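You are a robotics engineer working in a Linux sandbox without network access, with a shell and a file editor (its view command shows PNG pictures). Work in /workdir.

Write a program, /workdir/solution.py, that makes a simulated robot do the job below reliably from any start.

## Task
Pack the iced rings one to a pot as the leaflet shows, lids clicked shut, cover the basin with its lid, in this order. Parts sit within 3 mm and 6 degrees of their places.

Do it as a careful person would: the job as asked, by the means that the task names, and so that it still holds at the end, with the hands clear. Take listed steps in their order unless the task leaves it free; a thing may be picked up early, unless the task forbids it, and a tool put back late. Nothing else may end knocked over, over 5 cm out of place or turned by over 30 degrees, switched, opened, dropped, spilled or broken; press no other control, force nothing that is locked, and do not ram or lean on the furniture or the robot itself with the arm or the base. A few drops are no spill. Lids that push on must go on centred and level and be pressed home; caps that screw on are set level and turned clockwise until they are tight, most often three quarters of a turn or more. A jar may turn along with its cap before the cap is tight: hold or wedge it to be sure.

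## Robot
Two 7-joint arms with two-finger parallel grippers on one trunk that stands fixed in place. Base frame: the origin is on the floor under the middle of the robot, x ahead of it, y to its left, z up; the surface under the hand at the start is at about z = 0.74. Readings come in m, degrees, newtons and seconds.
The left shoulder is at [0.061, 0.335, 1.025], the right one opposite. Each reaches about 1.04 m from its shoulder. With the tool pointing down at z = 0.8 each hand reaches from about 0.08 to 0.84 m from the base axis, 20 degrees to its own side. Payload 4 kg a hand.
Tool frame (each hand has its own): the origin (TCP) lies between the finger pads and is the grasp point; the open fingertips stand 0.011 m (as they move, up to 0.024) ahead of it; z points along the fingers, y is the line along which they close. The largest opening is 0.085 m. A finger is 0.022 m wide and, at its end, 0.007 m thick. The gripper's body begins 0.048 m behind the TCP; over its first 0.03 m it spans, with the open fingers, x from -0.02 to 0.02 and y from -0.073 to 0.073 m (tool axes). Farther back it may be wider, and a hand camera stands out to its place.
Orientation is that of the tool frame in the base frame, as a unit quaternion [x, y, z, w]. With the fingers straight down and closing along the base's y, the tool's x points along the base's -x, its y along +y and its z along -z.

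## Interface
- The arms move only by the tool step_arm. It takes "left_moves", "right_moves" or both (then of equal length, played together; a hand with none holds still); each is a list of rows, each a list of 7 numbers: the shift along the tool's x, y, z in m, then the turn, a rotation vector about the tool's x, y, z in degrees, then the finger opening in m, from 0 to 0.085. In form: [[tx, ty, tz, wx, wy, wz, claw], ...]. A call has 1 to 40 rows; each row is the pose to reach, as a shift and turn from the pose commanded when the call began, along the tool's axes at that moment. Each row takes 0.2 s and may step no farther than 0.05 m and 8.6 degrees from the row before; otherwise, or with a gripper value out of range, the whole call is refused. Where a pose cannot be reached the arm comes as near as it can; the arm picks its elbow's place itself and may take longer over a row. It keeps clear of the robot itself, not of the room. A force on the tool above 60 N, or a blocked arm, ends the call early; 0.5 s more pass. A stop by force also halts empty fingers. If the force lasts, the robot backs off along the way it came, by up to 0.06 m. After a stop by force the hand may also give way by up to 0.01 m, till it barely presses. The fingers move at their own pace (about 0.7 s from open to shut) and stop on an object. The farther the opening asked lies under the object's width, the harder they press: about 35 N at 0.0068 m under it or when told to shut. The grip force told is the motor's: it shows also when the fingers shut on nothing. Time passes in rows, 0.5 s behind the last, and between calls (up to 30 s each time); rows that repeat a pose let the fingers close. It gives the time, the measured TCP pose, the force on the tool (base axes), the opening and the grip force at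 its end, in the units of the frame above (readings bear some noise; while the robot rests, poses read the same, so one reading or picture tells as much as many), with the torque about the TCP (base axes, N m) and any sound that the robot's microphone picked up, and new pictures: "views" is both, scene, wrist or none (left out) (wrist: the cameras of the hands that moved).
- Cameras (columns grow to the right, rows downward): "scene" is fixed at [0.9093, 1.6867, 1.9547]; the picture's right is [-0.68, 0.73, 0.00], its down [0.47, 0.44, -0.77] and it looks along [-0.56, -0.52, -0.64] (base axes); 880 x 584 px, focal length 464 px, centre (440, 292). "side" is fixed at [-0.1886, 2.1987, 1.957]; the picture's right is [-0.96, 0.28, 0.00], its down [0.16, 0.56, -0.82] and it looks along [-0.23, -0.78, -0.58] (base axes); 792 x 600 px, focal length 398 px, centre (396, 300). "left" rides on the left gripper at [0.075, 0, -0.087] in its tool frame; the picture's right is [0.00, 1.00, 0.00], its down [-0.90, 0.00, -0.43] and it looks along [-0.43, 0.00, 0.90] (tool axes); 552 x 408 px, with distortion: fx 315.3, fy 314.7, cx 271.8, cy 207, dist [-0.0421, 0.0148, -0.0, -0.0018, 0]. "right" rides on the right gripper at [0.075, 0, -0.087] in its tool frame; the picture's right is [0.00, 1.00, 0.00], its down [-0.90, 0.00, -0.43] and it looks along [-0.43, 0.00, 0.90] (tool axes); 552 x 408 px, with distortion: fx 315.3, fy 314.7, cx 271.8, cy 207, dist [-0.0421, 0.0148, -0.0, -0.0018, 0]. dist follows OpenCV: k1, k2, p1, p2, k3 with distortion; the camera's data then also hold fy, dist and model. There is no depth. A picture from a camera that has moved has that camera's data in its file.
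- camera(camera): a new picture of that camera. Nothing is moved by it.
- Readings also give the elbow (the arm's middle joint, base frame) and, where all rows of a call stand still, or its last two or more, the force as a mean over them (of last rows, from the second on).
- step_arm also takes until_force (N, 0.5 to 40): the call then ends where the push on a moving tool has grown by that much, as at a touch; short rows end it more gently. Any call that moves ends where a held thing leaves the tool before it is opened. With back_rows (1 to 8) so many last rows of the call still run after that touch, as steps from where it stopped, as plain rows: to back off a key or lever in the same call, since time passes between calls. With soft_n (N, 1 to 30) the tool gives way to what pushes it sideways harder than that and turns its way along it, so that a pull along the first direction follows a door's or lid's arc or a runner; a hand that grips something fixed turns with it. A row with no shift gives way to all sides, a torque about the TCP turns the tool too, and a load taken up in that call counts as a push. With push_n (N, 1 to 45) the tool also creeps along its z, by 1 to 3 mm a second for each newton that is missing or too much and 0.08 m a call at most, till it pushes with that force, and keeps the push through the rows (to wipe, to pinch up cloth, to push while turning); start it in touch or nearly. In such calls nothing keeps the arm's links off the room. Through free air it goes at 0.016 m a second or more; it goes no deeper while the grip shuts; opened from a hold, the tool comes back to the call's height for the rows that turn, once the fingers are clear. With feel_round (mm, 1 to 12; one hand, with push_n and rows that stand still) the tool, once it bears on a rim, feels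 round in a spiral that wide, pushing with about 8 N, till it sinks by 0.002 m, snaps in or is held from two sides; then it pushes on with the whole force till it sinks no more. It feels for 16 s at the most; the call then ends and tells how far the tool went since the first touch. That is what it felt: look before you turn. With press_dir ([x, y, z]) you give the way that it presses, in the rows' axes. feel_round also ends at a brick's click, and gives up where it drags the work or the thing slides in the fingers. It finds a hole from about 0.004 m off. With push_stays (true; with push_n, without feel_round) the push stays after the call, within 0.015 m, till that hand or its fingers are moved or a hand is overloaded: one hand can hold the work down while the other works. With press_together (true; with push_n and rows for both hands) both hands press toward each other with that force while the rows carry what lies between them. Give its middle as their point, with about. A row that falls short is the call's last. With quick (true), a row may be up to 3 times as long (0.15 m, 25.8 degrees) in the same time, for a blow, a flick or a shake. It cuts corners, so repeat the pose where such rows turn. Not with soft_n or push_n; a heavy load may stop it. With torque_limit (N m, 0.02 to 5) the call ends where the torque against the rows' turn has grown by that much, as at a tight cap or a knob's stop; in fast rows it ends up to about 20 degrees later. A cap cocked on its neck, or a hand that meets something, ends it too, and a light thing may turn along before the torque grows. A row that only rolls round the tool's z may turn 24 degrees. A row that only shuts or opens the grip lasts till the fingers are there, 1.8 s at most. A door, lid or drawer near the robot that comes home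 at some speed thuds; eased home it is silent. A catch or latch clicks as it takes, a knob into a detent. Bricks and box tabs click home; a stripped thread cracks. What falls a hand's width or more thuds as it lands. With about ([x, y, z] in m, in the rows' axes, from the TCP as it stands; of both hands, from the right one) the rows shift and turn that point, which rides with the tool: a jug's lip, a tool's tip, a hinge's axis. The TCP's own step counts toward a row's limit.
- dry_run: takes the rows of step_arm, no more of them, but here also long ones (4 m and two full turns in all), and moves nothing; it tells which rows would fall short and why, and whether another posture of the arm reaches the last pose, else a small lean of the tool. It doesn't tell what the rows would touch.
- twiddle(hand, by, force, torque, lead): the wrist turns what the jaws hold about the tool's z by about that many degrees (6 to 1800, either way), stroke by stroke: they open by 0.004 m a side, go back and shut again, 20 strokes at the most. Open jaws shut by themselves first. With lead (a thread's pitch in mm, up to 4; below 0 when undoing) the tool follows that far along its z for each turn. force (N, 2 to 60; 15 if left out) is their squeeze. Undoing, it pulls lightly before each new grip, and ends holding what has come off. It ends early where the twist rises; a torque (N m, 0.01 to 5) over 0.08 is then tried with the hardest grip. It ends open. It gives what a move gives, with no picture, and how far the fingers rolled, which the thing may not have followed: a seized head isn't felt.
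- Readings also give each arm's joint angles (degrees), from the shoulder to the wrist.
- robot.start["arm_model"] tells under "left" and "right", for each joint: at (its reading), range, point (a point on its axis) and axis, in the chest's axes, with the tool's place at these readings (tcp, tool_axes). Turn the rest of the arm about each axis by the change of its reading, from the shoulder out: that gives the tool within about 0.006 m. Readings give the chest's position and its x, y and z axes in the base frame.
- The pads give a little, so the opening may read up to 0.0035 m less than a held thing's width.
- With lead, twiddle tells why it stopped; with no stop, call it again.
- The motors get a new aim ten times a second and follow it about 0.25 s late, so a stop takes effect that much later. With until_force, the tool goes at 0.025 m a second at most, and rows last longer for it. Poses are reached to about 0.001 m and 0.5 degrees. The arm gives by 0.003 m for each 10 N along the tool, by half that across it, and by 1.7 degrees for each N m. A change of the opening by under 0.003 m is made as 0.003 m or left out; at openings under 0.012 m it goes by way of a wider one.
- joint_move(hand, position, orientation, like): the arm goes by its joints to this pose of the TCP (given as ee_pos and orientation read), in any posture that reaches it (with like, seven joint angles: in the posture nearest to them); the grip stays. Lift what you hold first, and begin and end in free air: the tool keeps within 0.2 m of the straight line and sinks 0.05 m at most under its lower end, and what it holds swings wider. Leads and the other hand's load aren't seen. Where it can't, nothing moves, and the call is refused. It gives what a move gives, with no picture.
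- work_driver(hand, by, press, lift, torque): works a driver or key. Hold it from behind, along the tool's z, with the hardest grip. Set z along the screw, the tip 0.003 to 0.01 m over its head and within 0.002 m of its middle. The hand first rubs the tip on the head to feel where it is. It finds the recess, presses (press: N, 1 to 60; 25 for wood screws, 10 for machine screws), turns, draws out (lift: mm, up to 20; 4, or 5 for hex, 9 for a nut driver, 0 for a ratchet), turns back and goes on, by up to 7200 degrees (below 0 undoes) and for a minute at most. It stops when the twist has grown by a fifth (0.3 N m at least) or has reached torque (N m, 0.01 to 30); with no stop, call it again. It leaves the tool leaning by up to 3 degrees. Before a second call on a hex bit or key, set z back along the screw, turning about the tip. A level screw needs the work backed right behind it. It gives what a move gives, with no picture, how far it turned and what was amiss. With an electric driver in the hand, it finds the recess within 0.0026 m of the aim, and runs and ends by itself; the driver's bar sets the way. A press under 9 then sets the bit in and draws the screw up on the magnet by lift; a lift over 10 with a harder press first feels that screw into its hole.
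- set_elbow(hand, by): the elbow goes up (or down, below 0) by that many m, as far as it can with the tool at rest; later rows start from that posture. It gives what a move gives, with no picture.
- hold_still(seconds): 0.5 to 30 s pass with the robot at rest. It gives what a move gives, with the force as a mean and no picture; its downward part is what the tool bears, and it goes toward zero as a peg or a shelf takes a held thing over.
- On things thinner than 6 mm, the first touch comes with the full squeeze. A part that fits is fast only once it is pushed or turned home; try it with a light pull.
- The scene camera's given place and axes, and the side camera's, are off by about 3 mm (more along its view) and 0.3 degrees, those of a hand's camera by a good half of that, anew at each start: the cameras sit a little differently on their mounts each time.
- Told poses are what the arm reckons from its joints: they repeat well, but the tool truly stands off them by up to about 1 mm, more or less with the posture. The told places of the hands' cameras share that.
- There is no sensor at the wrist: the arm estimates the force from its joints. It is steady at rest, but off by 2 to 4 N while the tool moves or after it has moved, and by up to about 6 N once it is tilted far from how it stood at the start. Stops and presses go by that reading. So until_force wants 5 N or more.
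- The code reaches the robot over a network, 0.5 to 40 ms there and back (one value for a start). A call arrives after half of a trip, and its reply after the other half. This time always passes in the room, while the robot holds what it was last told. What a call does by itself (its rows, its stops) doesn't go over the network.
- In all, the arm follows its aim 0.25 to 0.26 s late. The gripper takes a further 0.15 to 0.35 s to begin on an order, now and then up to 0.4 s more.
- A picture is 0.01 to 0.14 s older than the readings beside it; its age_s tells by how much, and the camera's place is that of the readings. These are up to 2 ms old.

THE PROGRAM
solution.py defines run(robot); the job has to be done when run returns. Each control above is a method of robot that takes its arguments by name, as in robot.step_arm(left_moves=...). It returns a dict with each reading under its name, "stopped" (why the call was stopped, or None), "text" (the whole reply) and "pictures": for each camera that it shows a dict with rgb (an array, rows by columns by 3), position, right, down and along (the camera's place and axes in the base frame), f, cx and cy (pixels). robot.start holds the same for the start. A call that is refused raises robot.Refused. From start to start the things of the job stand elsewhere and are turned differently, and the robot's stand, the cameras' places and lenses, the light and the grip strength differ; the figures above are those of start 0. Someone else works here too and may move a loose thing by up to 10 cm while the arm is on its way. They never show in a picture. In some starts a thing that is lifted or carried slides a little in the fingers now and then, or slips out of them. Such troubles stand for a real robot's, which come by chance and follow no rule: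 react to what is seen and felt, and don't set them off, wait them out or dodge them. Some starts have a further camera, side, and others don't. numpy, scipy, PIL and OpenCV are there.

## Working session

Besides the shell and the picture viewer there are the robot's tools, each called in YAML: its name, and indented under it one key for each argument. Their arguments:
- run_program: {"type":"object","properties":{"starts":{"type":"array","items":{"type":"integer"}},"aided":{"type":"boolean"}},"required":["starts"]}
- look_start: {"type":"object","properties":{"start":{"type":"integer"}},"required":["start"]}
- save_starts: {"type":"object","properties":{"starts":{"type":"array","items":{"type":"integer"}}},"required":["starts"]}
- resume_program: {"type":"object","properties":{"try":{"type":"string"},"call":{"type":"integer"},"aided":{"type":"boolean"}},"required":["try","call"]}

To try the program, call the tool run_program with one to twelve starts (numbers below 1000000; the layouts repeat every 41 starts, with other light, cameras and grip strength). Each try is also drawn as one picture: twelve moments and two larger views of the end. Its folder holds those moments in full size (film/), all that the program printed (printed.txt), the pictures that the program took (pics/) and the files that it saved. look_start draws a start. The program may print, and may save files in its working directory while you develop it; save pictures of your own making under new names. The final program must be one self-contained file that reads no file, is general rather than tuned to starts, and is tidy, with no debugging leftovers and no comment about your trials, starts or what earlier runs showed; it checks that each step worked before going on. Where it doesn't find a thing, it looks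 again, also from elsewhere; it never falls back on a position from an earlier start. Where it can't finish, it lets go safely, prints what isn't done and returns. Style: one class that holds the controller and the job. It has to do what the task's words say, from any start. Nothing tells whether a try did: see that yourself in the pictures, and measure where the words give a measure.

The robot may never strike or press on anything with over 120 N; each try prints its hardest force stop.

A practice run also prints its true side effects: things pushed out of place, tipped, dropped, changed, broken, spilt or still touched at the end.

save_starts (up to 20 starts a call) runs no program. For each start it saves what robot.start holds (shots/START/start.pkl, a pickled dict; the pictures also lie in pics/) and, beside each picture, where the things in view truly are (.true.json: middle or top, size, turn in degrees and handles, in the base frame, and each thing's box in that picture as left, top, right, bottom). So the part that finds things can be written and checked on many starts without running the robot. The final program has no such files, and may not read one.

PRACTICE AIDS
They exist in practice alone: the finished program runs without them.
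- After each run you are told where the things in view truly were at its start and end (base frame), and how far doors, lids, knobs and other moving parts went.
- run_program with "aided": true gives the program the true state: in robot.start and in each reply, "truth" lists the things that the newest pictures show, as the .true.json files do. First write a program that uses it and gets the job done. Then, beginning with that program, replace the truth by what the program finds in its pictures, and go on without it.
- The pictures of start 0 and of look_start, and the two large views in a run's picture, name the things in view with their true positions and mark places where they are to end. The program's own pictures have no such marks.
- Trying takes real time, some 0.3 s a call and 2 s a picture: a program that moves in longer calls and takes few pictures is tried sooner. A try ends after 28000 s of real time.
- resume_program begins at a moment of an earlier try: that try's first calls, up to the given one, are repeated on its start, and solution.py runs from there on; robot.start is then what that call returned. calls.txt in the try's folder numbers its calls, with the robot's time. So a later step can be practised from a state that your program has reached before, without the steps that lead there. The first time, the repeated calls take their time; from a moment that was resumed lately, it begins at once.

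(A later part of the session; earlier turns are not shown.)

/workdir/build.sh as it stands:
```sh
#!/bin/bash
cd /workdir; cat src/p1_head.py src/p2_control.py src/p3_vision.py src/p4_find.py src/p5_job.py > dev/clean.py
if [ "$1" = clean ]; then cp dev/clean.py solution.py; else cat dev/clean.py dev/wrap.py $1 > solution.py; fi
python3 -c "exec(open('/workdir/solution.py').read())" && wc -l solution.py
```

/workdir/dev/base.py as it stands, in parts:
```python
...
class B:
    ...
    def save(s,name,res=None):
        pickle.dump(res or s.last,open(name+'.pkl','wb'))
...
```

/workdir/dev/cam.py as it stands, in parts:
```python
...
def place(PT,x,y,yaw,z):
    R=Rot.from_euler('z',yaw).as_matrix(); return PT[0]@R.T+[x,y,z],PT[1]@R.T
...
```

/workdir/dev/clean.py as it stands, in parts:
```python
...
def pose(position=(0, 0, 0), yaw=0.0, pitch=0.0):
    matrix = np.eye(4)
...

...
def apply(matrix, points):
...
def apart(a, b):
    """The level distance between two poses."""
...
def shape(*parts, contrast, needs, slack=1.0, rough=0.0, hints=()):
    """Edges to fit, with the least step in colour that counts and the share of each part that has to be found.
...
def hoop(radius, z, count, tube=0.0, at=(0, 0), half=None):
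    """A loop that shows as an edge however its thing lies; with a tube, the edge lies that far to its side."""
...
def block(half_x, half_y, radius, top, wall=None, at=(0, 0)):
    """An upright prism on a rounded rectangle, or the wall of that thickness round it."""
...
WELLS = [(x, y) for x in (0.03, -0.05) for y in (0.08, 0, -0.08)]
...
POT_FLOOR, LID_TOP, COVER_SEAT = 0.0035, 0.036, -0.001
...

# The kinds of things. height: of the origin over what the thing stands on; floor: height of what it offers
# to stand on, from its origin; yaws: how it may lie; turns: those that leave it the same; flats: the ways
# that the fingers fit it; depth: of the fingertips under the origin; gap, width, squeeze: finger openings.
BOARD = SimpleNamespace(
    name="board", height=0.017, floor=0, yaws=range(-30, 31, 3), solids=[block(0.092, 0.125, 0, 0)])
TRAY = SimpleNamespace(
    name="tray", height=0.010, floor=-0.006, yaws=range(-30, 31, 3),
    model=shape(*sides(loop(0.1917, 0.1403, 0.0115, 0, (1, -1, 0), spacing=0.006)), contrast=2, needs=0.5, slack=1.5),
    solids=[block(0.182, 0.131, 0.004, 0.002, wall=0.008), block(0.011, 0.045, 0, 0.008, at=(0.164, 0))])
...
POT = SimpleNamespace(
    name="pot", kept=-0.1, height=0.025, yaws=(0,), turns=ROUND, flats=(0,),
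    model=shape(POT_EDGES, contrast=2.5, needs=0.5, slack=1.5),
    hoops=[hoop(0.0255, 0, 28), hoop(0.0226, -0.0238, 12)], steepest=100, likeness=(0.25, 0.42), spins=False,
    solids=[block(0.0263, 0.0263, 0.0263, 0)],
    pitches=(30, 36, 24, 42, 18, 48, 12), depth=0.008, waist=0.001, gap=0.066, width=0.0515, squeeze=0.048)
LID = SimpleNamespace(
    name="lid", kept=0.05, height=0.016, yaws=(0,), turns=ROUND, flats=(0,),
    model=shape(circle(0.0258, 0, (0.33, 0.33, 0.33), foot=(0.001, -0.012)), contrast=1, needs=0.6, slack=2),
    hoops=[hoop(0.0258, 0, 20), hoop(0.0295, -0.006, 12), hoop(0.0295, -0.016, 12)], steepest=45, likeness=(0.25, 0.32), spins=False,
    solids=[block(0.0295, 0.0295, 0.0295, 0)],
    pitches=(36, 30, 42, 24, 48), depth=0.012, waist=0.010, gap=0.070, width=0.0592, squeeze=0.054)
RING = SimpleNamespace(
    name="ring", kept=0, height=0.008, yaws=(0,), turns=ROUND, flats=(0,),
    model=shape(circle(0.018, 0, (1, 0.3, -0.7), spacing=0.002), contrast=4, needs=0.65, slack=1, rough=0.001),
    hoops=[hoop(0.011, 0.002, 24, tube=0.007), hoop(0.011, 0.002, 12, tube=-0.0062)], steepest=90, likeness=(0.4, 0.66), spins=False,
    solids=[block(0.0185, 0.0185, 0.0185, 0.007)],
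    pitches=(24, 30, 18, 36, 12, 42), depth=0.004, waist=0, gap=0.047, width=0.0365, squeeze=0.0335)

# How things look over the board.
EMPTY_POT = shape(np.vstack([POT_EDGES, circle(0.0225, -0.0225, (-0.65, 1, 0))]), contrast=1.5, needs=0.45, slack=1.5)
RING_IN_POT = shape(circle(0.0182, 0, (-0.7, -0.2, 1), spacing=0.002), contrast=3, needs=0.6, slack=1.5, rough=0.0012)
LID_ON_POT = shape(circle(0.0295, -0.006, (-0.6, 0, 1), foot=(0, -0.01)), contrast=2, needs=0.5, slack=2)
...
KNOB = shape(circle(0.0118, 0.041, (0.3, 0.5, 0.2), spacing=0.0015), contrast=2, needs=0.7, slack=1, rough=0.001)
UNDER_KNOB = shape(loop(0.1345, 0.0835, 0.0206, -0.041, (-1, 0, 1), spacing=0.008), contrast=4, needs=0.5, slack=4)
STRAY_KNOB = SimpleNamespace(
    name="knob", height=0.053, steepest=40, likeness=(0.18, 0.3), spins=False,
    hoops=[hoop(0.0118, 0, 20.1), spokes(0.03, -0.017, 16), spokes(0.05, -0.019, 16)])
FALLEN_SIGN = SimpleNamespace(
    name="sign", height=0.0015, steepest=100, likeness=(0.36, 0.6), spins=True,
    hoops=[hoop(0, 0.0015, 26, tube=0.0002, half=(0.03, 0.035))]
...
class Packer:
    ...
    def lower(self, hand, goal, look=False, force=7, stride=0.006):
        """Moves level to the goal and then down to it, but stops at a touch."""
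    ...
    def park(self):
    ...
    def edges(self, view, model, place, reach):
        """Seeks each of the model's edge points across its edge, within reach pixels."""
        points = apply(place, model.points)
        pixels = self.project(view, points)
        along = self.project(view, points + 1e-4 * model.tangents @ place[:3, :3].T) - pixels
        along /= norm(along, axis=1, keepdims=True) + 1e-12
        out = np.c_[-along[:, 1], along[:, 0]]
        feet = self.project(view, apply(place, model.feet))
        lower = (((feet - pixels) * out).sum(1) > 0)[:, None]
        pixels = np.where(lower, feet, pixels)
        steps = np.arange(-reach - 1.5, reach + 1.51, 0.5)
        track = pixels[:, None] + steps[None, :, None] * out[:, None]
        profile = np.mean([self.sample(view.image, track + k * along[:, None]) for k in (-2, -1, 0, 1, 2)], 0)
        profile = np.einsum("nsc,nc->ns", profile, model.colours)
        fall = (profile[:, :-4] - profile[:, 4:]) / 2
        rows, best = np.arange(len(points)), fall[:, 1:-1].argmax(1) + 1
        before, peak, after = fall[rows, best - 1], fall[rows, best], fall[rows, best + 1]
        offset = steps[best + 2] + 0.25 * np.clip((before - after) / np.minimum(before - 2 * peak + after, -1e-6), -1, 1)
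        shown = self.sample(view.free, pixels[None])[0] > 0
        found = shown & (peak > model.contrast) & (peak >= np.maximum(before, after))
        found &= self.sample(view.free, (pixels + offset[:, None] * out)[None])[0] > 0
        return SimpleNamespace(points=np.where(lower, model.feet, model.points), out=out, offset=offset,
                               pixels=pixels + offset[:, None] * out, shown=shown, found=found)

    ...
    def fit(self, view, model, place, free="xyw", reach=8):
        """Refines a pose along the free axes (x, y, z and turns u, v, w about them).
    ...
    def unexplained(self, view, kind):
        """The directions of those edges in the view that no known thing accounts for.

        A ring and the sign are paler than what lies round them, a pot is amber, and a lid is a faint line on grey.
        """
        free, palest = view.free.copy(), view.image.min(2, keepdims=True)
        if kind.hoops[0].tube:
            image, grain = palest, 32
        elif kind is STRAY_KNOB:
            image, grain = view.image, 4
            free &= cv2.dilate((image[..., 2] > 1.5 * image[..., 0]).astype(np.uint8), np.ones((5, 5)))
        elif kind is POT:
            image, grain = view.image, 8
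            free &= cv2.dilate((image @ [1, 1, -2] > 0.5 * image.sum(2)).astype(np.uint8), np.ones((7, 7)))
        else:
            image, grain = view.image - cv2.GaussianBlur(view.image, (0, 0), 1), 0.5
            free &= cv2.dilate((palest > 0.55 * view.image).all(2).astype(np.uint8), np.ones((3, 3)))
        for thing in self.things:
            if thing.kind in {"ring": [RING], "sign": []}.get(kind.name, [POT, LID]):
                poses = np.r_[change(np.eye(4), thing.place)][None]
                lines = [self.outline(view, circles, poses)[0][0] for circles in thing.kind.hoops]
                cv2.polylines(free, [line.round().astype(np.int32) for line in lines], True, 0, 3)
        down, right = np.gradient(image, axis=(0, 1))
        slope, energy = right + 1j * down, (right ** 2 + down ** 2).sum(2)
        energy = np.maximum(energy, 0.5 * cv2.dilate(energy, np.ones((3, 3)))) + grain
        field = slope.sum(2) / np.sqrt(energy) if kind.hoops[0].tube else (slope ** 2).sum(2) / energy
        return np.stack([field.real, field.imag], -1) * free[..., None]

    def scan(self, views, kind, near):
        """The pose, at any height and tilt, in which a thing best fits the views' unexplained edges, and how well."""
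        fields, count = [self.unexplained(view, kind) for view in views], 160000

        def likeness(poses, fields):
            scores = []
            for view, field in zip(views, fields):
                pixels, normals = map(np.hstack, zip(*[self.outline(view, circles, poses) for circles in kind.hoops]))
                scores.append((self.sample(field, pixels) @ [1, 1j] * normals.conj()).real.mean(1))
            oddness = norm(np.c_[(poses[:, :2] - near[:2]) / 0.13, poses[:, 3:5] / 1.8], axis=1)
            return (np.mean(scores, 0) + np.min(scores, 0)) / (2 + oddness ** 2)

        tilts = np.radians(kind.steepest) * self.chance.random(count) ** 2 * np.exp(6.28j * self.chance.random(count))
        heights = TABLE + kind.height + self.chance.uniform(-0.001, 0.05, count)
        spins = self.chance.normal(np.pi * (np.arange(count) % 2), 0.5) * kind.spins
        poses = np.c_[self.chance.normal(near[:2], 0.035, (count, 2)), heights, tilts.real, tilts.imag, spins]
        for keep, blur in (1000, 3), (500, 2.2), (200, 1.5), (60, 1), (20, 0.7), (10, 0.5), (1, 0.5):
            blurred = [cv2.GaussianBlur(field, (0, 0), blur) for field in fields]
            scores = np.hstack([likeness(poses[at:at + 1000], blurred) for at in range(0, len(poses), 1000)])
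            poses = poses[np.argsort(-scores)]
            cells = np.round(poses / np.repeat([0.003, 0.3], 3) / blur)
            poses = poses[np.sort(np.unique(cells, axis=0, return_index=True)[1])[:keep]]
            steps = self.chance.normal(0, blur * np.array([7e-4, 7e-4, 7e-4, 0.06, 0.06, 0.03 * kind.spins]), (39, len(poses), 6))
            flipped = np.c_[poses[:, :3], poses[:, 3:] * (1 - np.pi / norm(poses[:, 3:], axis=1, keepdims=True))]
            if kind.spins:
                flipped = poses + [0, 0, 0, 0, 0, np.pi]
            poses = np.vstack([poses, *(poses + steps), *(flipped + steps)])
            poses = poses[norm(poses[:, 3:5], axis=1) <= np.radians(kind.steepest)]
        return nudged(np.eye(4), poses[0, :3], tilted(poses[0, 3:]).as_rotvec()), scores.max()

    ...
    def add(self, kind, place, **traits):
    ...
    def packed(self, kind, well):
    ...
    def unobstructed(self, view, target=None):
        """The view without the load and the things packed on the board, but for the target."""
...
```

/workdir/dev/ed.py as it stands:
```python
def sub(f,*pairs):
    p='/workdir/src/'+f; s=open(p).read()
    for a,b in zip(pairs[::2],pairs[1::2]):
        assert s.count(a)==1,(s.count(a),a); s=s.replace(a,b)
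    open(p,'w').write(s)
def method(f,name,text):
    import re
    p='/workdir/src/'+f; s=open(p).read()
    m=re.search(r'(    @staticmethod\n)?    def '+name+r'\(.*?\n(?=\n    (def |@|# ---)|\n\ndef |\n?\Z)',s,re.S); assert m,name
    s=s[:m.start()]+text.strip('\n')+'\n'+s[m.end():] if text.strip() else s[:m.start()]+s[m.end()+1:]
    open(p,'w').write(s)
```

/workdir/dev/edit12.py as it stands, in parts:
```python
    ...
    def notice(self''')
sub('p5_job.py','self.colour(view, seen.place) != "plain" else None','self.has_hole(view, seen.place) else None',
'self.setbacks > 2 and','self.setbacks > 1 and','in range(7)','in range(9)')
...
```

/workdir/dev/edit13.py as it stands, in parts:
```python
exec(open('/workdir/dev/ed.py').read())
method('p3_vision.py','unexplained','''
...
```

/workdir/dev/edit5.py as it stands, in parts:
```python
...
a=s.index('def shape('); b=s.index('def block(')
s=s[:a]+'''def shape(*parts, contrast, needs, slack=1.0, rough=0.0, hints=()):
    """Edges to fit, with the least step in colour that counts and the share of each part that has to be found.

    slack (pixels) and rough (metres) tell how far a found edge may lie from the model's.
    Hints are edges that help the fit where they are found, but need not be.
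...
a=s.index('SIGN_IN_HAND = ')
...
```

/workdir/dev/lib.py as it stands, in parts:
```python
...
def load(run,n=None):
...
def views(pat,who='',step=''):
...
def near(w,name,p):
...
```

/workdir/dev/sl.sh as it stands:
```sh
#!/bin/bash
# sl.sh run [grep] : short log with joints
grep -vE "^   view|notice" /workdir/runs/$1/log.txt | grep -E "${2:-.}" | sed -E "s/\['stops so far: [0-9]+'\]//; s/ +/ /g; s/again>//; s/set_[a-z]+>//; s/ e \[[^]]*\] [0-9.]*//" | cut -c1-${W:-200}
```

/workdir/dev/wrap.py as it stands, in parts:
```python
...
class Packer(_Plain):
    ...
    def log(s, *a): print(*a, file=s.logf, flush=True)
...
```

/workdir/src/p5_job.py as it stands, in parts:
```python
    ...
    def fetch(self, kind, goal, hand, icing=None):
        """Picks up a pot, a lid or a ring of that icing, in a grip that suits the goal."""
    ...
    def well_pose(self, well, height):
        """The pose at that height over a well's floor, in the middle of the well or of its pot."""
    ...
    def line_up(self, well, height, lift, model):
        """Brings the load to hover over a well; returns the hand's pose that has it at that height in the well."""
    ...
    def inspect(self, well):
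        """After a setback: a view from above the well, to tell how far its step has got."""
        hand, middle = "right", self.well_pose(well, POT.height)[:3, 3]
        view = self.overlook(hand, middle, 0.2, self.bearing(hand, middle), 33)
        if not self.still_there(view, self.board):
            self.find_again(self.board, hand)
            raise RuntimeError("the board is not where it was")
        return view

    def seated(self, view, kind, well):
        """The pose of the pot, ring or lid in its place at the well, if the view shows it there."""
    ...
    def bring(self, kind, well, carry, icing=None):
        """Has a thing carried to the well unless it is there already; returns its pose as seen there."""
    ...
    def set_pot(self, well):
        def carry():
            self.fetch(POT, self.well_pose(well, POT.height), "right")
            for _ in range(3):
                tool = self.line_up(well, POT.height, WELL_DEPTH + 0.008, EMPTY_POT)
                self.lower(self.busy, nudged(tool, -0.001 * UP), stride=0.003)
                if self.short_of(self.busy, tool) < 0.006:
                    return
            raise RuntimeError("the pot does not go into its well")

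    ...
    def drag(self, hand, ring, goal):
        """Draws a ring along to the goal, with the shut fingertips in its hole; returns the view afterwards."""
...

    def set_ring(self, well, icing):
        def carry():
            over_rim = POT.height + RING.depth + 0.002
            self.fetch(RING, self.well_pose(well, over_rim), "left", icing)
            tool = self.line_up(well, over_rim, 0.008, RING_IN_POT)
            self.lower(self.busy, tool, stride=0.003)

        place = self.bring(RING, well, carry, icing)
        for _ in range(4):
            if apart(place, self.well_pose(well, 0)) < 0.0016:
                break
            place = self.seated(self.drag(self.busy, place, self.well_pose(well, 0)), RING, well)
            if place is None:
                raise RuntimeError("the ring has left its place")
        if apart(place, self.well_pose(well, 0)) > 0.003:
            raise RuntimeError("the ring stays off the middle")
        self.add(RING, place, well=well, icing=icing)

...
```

```bash
cd /workdir && cat > dev/t_ring3.py <<'EOF'
exec(open('/workdir/dev/lib.py').read())
rows=[]
for run in sorted(glob.glob('/workdir/runs/'+sys.argv[1])):
    res={}
    for P,w in views(run,who='release|drag|press|line_up>travel',step='fill|shut'):
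        n=int(w.step.split()[-1])-1; well=WELLS[n]; pot=P.packed(POT,well)
        fill=w.step.startswith('fill')
        if fill and 'line_up' in w.who: continue
        if 'retrieve' in w.who or 'put_back' in w.who: continue
        key='A' if fill else 'B' if 'line_up' in w.who else 'C' if 'release' in w.who else 'D'
        s=P.fit(P.unobstructed(w,pot),POT.model,pot.place,'xy',reach=5) if key in 'AB' else P.fit(w,LID_ON_POT,P.well_pose(well,LID_TOP),'xy')
        r=P.fit(w if key!='B' else P.unobstructed(w,pot),RING_IN_POT,P.well_pose(well,POT_FLOOR+RING.height),'xy')
        c=apply(P.board.place,(*well,0))[:2]
        tr=near(w,'iced ring',r.place[:3,3]); tp=near(w,'biscuit pot',r.place[:3,3])
        t=np.r_[(tr['centre'][:2]-c),(tp['centre'][:2]-c)]*1e3 if tr and tp and norm(tr['centre'][:2]-c)<.01 and norm(tp['centre'][:2]-c)<.01 else np.full(4,np.nan)
        if s.good and r.support>.5 and r.shown>.5: res[n,key]=np.r_[(r.place[:2,3]-c)*1e3,(s.place[:2,3]-c)*1e3,t]
    for n in range(6):
        rows.append([res.get((n,k),np.full(8,np.nan)) for k in 'ABCD'])
R=np.array(rows); np.save('/tmp/R_'+sys.argv[2]+'.npy',R)
rel=R[...,:2]-R[...,2:4]
f=lambda a:f'n{np.isfinite(a[:,0]).sum()} mean {np.nanmean(a,0).round(2)} sd {np.nanstd(a,0).round(2)} max {np.nanmax(norm(a,axis=1)):.1f} p90 {np.nanpercentile(norm(a,axis=1),90):.1f}' if np.isfinite(a).any() else '-'
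for i,k in enumerate('ABCD'):
    print(k,'ring-pot',f(rel[:,i]),'| pot-well',f(R[:,i,2:4]),'| ring-well',f(R[:,i,:2]))
    print('   err ring-pot',f(rel[:,i]-(R[:,i,4:6]-R[:,i,6:])),'| err ring',f(R[:,i,:2]-R[:,i,4:6]),'| err pot',f(R[:,i,2:4]-R[:,i,6:]))
for i in range(3): print('ABCD'[i],'->','ABCD'[i+1],'rel',f(rel[:,i+1]-rel[:,i]),'| ring',f(R[:,i+1,:2]-R[:,i,:2]),'| pot',f(R[:,i+1,2:4]-R[:,i,2:4]))
EOF
(python3 dev/t_ring3.py '025*' a > /tmp/a.txt 2>&1 &  python3 dev/t_ring3.py '0[23][45]_start[34][0-57]' b > /tmp/b.txt 2>&1; wait); cat /tmp/a.txt; echo; cat /tmp/b.txt
```

```text
A ring-pot n72 mean [-0.13 -0.05] sd [0.57 0.78] max 1.6 p90 1.5 | pot-well n72 mean [-0.33  0.33] sd [0.57 0.58] max 1.6 p90 1.3 | ring-well n72 mean [-0.46  0.28] sd [0.75 0.75] max 2.5 p90 1.8
   err ring-pot - | err ring - | err pot -
B ring-pot n57 mean [0.38 0.56] sd [0.72 0.98] max 2.9 p90 2.1 | pot-well n57 mean [-0.37  0.44] sd [0.89 0.64] max 2.8 p90 1.9 | ring-well n57 mean [0.02 1.  ] sd [1.02 1.09] max 4.7 p90 2.9
   err ring-pot - | err ring - | err pot -
C ring-pot n72 mean [-0.14 -0.  ] sd [0.69 0.86] max 1.9 p90 1.6 | pot-well n72 mean [-0.12  0.46] sd [0.66 0.63] max 1.7 p90 1.4 | ring-well n72 mean [-0.27  0.46] sd [0.84 0.84] max 2.5 p90 2.0
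   err ring-pot - | err ring - | err pot -
D ring-pot n72 mean [-0.07  0.07] sd [0.68 0.8 ] max 1.9 p90 1.5 | pot-well n72 mean [-0.28  0.03] sd [0.68 0.64] max 1.7 p90 1.4 | ring-well n72 mean [-0.35  0.1 ] sd [0.82 0.91] max 2.7 p90 2.0
   err ring-pot - | err ring - | err pot -
A -> B rel n57 mean [0.54 0.67] sd [0.37 0.33] max 1.9 p90 1.3 | ring n57 mean [0.46 0.8 ] sd [0.81 0.67] max 3.2 p90 2.1 | pot n57 mean [-0.08  0.13] sd [0.71 0.51] max 2.4 p90 1.6
B -> C rel n57 mean [-0.58 -0.6 ] sd [0.41 0.39] max 1.9 p90 1.4 | ring n57 mean [-0.29 -0.66] sd [0.81 0.65] max 2.8 p90 2.0 | pot n57 mean [ 0.29 -0.05] sd [0.73 0.56] max 2.5 p90 1.6
C -> D rel n72 mean [0.08 0.07] sd [0.2 0.2] max 0.7 p90 0.5 | ring n72 mean [-0.08 -0.35] sd [0.41 0.42] max 1.9 p90 1.0 | pot n72 mean [-0.16 -0.43] sd [0.48 0.51] max 2.1 p90 1.1

A ring-pot n68 mean [-0.16 -0.07] sd [0.64 0.73] max 1.6 p90 1.4 | pot-well n68 mean [-0.32  0.4 ] sd [0.55 0.54] max 1.7 p90 1.3 | ring-well n68 mean [-0.47  0.33] sd [0.74 0.86] max 2.5 p90 1.9
   err ring-pot n62 mean [ 0.14 -0.04] sd [0.52 0.54] max 1.7 p90 1.1 | err ring n62 mean [-0.37  0.3 ] sd [0.9  0.79] max 2.7 p90 1.9 | err pot n62 mean [-0.52  0.34] sd [0.94 0.74] max 2.6 p90 2.1
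B ring-pot n51 mean [0.35 0.43] sd [0.91 1.09] max 3.1 p90 2.1 | pot-well n51 mean [-0.15  0.19] sd [0.64 0.49] max 1.8 p90 1.2 | ring-well n51 mean [0.2  0.62] sd [0.83 1.12] max 3.0 p90 2.5
   err ring-pot n45 mean [0.63 0.53] sd [0.65 0.53] max 2.8 p90 1.8 | err ring n45 mean [0.74 0.58] sd [0.63 0.65] max 2.4 p90 1.9 | err pot n45 mean [0.12 0.05] sd [0.58 0.43] max 1.6 p90 1.1
C ring-pot n58 mean [-0.28 -0.14] sd [0.82 0.95] max 3.4 p90 1.9 | pot-well n58 mean [0.06 0.47] sd [0.69 0.56] max 1.7 p90 1.4 | ring-well n58 mean [-0.22  0.34] sd [0.83 0.96] max 3.9 p90 1.9
   err ring-pot n52 mean [-0.04 -0.15] sd [0.53 0.43] max 1.2 p90 1.0 | err ring n52 mean [0.18 0.03] sd [0.59 0.48] max 2.0 p90 1.2 | err pot n52 mean [0.22 0.17] sd [0.61 0.52] max 1.6 p90 1.3
D ring-pot n60 mean [-0.22  0.01] sd [1.08 0.98] max 5.4 p90 1.9 | pot-well n60 mean [-0.12  0.01] sd [0.64 0.69] max 1.7 p90 1.4 | ring-well n60 mean [-0.34  0.02] sd [1.14 0.97] max 6.0 p90 2.2
   err ring-pot n54 mean [-0.06 -0.07] sd [0.59 0.48] max 2.5 p90 1.1 | err ring n54 mean [0.1  0.02] sd [0.51 0.45] max 1.6 p90 1.0 | err pot n54 mean [0.16 0.09] sd [0.61 0.45] max 1.8 p90 1.3
A -> B rel n51 mean [0.56 0.52] sd [0.64 0.65] max 3.5 p90 1.5 | ring n51 mean [0.69 0.35] sd [0.76 0.6 ] max 2.6 p90 1.8 | pot n51 mean [ 0.13 -0.17] sd [0.6  0.53] max 1.9 p90 1.4
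B -> C rel n49 mean [-0.62 -0.53] sd [0.53 0.6 ] max 2.4 p90 1.7 | ring n49 mean [-0.32 -0.25] sd [0.67 0.62] max 2.4 p90 1.6 | pot n49 mean [0.3  0.28] sd [0.52 0.45] max 2.2 p90 1.1
C -> D rel n58 mean [0.09 0.09] sd [0.22 0.2 ] max 1.3 p90 0.5 | ring n58 mean [-0.06 -0.36] sd [0.42 0.38] max 1.8 p90 1.0 | pot n58 mean [-0.15 -0.45] sd [0.44 0.47] max 2.1 p90 1.1
```

```bash
cd /workdir && cat > dev/t_drag.py <<'EOF'
import glob,re,sys,numpy as np
np.set_printoptions(precision=1,suppress=True)
n=0
for run in sorted(glob.glob('/workdir/runs/'+sys.argv[1])):
    seq=[];pot=None;out=[]
    def flush():
        if seq: out.append('>'.join(f'{x:.1f}' for x in seq))
    for l in open(run+'/log.txt'):
        if l.startswith('====='): flush(); seq=[]
        m=re.match(r'\s+fit (\S+) (\S+) (ok|NO) .*? \[([^]]*)\] y\S+ d \[([^]]*)\]',l)
        if m and m[1]=='RING_IN_POT' and m[2]=='seated' and m[3]=='ok': seq.append(np.hypot(*np.array(m[5].split(),float)[:2]))
    flush(); print(run[-11:],'  '.join(out))
EOF
python3 dev/t_drag.py '025*'; W=220 dev/sl.sh 025_start36 "drag|seated|see_pot" | sed -n 1,60p | grep -A12 -m1 drag
```

```text
025_start36 1.5  1.1  0.4  0.9  2.8>1.0  0.9
025_start37 0.8  0.1  0.6  2.8>2.7>1.1  1.3  3.5>3.6>2.5>1.6
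025_start38 0.6  1.3  2.1>0.5  2.7>2.5>0.4  0.6  0.7
025_start39 0.2  3.2>2.2>0.4  2.1>0.8  0.1  0.8  2.6>2.5>0.9
025_start54 0.8  0.6  2.6>1.8>0.7  2.6>1.2  1.0  1.5
025_start55 0.4  0.9  0.6  0.8  3.2>1.8>1.2  1.1
025_start56 0.3  1.5  1.0  2.8>0.6  2.1>1.4  3.3>1.9>1.6
025_start57 0.7  2.7>1.6  1.7>0.5  2.9>1.6  0.4  2.5>1.0
025_start58 2.4>0.8  2.6>1.6  1.4  0.5  0.8  2.3>1.4
025_start59 1.9>1.8>0.7  2.8>1.8>0.6  2.1>1.8>1.1  0.4  0.6  1.5
025_start60 1.9>2.2>0.6  2.5>1.9>1.2  0.2  1.2  1.5  1.2
025_start61 0.4  3.3>1.1  0.8  0.6  1.9>0.5  1.2
 564.4 l drag n9 p [0.8083 0.0901 0.8051] y-20 pi36 F [0.0, 1.6, 4.3] w 0.0 36.4 q [16 58 -2 70 2 16 2] ey 0.24 
 568.1 l drag>lower n16 p [0.8089 0.0897 0.7917] y-20 pi36 F [-0.6, 1.6, 6.2] w 0.0 34.6 q [16 59 -2 70 2 14 2] ey 0.24 
 570.3 l drag n8 p [0.8074 0.0916 0.7918] y-20 pi36 F [-0.3, 0.7, 4.7] w 0.0 34.8 q [16 59 -3 71 2 14 2] ey 0.24 
 571.8 l drag>rise n5 p [0.8072 0.0921 0.8045] y-20 pi36 F [0.3, 0.5, 1.1] w 0.0 36.3 q [16 58 -3 71 2 16 2] ey 0.24 
 574.0 l drag n8 p [0.8082 0.0902 0.8433] y-20 pi36 F [-0.3, -0.5, 1.9] w 0.0476 0.0 q [16 55 -2 69 2 20 1] ey 0.24 
 fit POT see_pot ok sup 0.88 sh 1.00 [0.8114 0.0915 0.772 ] y-0.1 d [0.1 1. 0. ] 
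 fit RING_IN_POT seated ok sup 1.00 sh 1.00 [0.8111 0.0905 0.7585] y-0.1 d [-0.3 -1. 0. ] 
 fit POT see_pot ok sup 0.75 sh 1.00 [0.8104 0.0105 0.772 ] y-0.1 d [0.2 0.1 0. ] 
 fit POT see_pot ok sup 0.91 sh 1.00 [0.81 0.0109 0.772 ] y-0.1 d [-0.6 0.3 0. ] 
 fit RING_IN_POT seated ok sup 1.00 sh 1.00 [0.8106 0.0103 0.7585] y-0.1 d [ 0.5 -0.7 0. ] 
 fit POT see_pot ok sup 0.76 sh 0.79 [0.8095 0.1723 0.772 ] y0.0 d [0.1 0.1 0. ] 
 fit POT see_pot ok sup 0.70 sh 1.00 [0.8099 0.1721 0.772 ] y0.0 d [ 0.1 -0. 0. ] 
 fit LID_ON_POT seated ok sup 0.92 sh 1.00 [0.8099 0.172 0.783 ] y0.0 d [ 0. -0.1 0. ] 
```

```bash
cd /workdir && python3 - <<'EOF'
import numpy as np,glob
np.set_printoptions(precision=1,suppress=True,linewidth=200)
R=np.load('/tmp/R_b.npy'); runs=sorted(glob.glob('/workdir/runs/0[23][45]_start[34][0-57]'))
rel=np.linalg.norm(R[...,:2]-R[...,2:4],axis=-1); t=np.linalg.norm(R[...,4:6]-R[...,6:8],axis=-1)
for i in range(len(R)):
    if np.nanmax(np.r_[0,rel[i,2:]])>1.9: print(runs[i//6][-11:],i%6+1,rel[i],t[i])
EOF
W=150 dev/sl.sh 024_start31 "=====|!!!!" | head -60
```

```text
024_start30 2 [1.4 1.9 1.9 1.5] [2.2 2.2 2.  2. ]
024_start31 1 [0.5 1.5 nan 5.4] [ 1.  1. nan  3.]
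024_start31 2 [1.6 1.6 1.9 1.9] [1.4 1.  2.2 1.4]
024_start32 6 [0.9 0.8 2.7 3.1] [2. 0. 3. 3.]
024_start35 4 [1.6 1.3 2.2 1.8] [2.8 2.8 2.8 2.8]
025_start37 3 [1.6 1.4 1.9 1.3] [nan nan nan nan]
035_start42 4 [0.6 3.1 3.  3. ] [2.  2.2 2.2 3.2]
035_start44 4 [0.8 2.  nan 3.6] [1.  1.  nan 2.8]
035_start45 4 [1.  2.1 3.4 3.1] [1.4 2.2 2.2 3.2]
035_start47 5 [1.4 2.8 2.  2. ] [1. 2. 2. 1.]
===== find the board 0
===== check the right camera 18
===== check the left camera 39
===== find the tray and the basin 69
===== set pot 1 97
===== set pot 2 139
===== set pot 3 179
===== set pot 4 221
===== set pot 5 266
===== set pot 6 311
===== fill pot 4 354
!!!! RuntimeError('the load has left the fingers')
===== fill pot 5 446
!!!! RuntimeError('the load has left the fingers')
===== fill pot 6 617
===== fill pot 1 667
!!!! RuntimeError('the load has left the fingers')
===== fill pot 2 768
!!!! RuntimeError('the load has left the fingers')
===== fill pot 3 1189
===== shut pot 1 1229
!!!! RuntimeError('the load has left the fingers')
===== shut pot 2 1322
!!!! RuntimeError('the load has left the fingers')
===== shut pot 3 1590
!!!! RuntimeError('the load has left the fingers')
===== shut pot 4 1828
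!!!! RuntimeError('the load has left the fingers')
===== shut pot 5 2061
===== shut pot 6 2133
===== set the sign up 2198
===== cover the basin 2242
===== clear the hands 2300
```

```bash
cd /workdir && cp -r src bak/b28 && python3 - <<'EOF'
exec(open('/workdir/dev/ed.py').read())
method('p5_job.py','set_ring','''
    def centre_ring(self, well, place):
        """Drags the ring to the middle of its pot, which may at first slide along; returns the ring's pose."""
        for _ in range(5):
            if apart(place, self.well_pose(well, 0)) < 0.0012:
                break
            place = self.seated(self.drag(self.busy, place, self.well_pose(well, 0)), RING, well)
            if place is None:
                raise RuntimeError("the ring has left its place")
        if apart(place, self.well_pose(well, 0)) > 0.003:
            raise RuntimeError("the ring stays off the middle")
        return place

    def set_ring(self, well, icing):
        def carry():
            over_rim = POT.height + RING.depth + 0.002
            self.fetch(RING, self.well_pose(well, over_rim), "left", icing)
            tool = self.line_up(well, over_rim, 0.008, RING_IN_POT)
            self.lower(self.busy, tool, stride=0.003)

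        self.add(RING, self.centre_ring(well, self.bring(RING, well, carry, icing)), well=well, icing=icing)
''')
sub('p5_job.py','''        def carry():
            self.fetch(LID,''','''        def carry():
            ring = self.seated(self.inspect(well), RING, well)
            if ring is not None and apart(ring, self.well_pose(well, 0)) > 0.0018:
                self.centre_ring(well, ring)
            self.park()
            self.fetch(LID,''','''"""After a setback: a view from above the well, to tell how far its step has got."""''','''"""A view from above the well, with the board checked in it."""''')
EOF
awk 'length>120{print FILENAME":"FNR": "length}' src/*.py; python3 - <<'EOF'
exec(open('/workdir/dev/lib.py').read())
print([len(hoop(r,0,c).points) for r,c in((.0118,20),(.0118,20.1),(.0085,8),(.0085,8.1))])
EOF
python3 -m pyflakes dev/clean.py 2>&1 | head; python3 -m pycodestyle --version 2>&1 | head -1
```

```text
src/p1_head.py:221: 133
src/p1_head.py:227: 133
src/p3_vision.py:69: 121
src/p3_vision.py:198: 130
[20, 20, 8, 8]
python3.13: No module named pyflakes
python3.13: No module named pycodestyle
```

```bash
cd /workdir && python3 - <<'EOF'
exec(open('/workdir/dev/ed.py').read())
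sub('p1_head.py',
'''# The kinds of things. height: of the origin over what the thing stands on; floor: height of what it offers
# to stand on, from its origin; yaws: how it may lie; turns: those that leave it the same; flats: the ways
# that the fingers fit it; depth: of the fingertips under the origin; gap, width, squeeze: finger openings.
''','''# The kinds of things.
# As it stands. height: of the origin over what it stands on; floor: height of what it offers to stand on, from
#   its origin; kept: its place along the tray or basin; yaws: how it may lie; model: its edges; solids: its bulk.
# To grip it. turns: those that leave it the same; flats: the ways that the fingers fit it; pitches: of the hand,
#   the best first; depth: of the fingertips under the origin; gap, width, squeeze: finger openings.
# Once it has fallen. hoops: its edges; steepest: its greatest tilt; spins: whether its turn shows; likeness: the
#   scores at which a find is likely and sure; waist: how far under the origin the fingers meet it.
''',
'''    hoops=[hoop(0.0255, 0, 28), hoop(0.0226, -0.0238, 12)], steepest=100, likeness=(0.25, 0.42), spins=False,
    solids=[block(0.0263, 0.0263, 0.0263, 0)],
    pitches=(30, 36, 24, 42, 18, 48, 12), depth=0.008, waist=0.001, gap=0.066, width=0.0515, squeeze=0.048)
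''','''    solids=[block(0.0263, 0.0263, 0.0263, 0)],
    pitches=(30, 36, 24, 42, 18, 48, 12), depth=0.008, gap=0.066, width=0.0515, squeeze=0.048,
    hoops=[hoop(0.0255, 0, 28), hoop(0.0226, -0.0238, 12)],
    steepest=100, spins=False, likeness=(0.25, 0.42), waist=0.001)
''',
'''    hoops=[hoop(0.0258, 0, 20), hoop(0.0295, -0.006, 12), hoop(0.0295, -0.016, 12)], steepest=45, likeness=(0.25, 0.32), spins=False,
    solids=[block(0.0295, 0.0295, 0.0295, 0)],
    pitches=(36, 30, 42, 24, 48), depth=0.012, waist=0.010, gap=0.070, width=0.0592, squeeze=0.054)
''','''    solids=[block(0.0295, 0.0295, 0.0295, 0)],
    pitches=(36, 30, 42, 24, 48), depth=0.012, gap=0.070, width=0.0592, squeeze=0.054,
    hoops=[hoop(0.0258, 0, 20), hoop(0.0295, -0.006, 12), hoop(0.0295, -0.016, 12)],
    steepest=45, spins=False, likeness=(0.25, 0.32), waist=0.010)
''',
'''    hoops=[hoop(0.011, 0.002, 24, tube=0.007), hoop(0.011, 0.002, 12, tube=-0.0062)], steepest=90, likeness=(0.4, 0.66), spins=False,
    solids=[block(0.0185, 0.0185, 0.0185, 0.007)],
    pitches=(24, 30, 18, 36, 12, 42), depth=0.004, waist=0, gap=0.047, width=0.0365, squeeze=0.0335)
''','''    solids=[block(0.0185, 0.0185, 0.0185, 0.007)],
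    pitches=(24, 30, 18, 36, 12, 42), depth=0.004, gap=0.047, width=0.0365, squeeze=0.0335,
    hoops=[hoop(0.011, 0.002, 24, tube=0.007), hoop(0.011, 0.002, 12, tube=-0.0062)],
    steepest=90, spins=False, likeness=(0.4, 0.66), waist=0)
''',
'''UNDER_KNOB = shape(''','''
# How the basin lid and the sign look once they have fallen.
UNDER_KNOB = shape(''',
'''steepest=40, likeness=(0.18, 0.3), spins=False,''','''steepest=40, spins=False, likeness=(0.18, 0.3),''',
'''steepest=100, likeness=(0.36, 0.6), spins=True,''','''steepest=100, spins=True, likeness=(0.36, 0.6),''',
'20.1','20','8.1,','8,','# How things look over the board.','# How things look in their places.')
sub('p3_vision.py',
'''        offset = steps[best + 2] + 0.25 * np.clip((before - after) / np.minimum(before - 2 * peak + after, -1e-6), -1, 1)
''','''        bend = np.minimum(before - 2 * peak + after, -1e-6)
        offset = steps[best + 2] + 0.25 * np.clip((before - after) / bend, -1, 1)
''',
'''            steps = self.chance.normal(0, blur * np.array([7e-4, 7e-4, 7e-4, 0.06, 0.06, 0.03 * kind.spins]), (39, len(poses), 6))
''','''            steps = self.chance.normal(0, blur * spread, (39, len(poses), 6))
''',
'''        for keep, blur in (1000, 3)''','''        spread = np.array([7e-4, 7e-4, 7e-4, 0.06, 0.06, 0.03 * kind.spins])
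        for keep, blur in (1000, 3)''',
'''        A ring and the sign are paler than what lies round them, a pot is amber, and a lid is a faint line on grey.
''','''        A ring and the sign are paler than what lies round them, the knob is blue, a pot is amber,
        and a lid is a faint line on grey.
''')
EOF
./build.sh; awk 'length>120{print FILENAME":"FNR": "length}' src/*.py
python3 - <<'EOF'
import ast,re,collections
s=open('/workdir/dev/clean.py').read(); t=ast.parse(s)
names=[n.name for n in ast.walk(t) if isinstance(n,ast.FunctionDef)]+[x.id for n in t.body if isinstance(n,ast.Assign) for y in n.targets for x in ast.walk(y) if isinstance(x,ast.Name)]
names+=[k.arg for n in ast.walk(t) if isinstance(n,ast.Call) for k in n.keywords if k.arg]
print(sorted({n for n in names if len(re.findall(r'\b'+n+r'\b',s))<2}))
for f in ast.walk(t):
    if isinstance(f,ast.FunctionDef):
        st={x.id for x in ast.walk(f) if isinstance(x,ast.Name) and isinstance(x.ctx,ast.Store)}|{a.arg for a in f.args.args}
        ld={x.id for x in ast.walk(f) if isinstance(x,ast.Name) and isinstance(x.ctx,ast.Load)}
        if st-ld-{'_'}: print(f.name,st-ld)
EOF
```

```text
1504 solution.py
['__init__', 'default', 'f_scale', 'indexing', 'loss', 'max_nfev', 'orientation', 'press_dir', 'return_index', 'until_force']
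```

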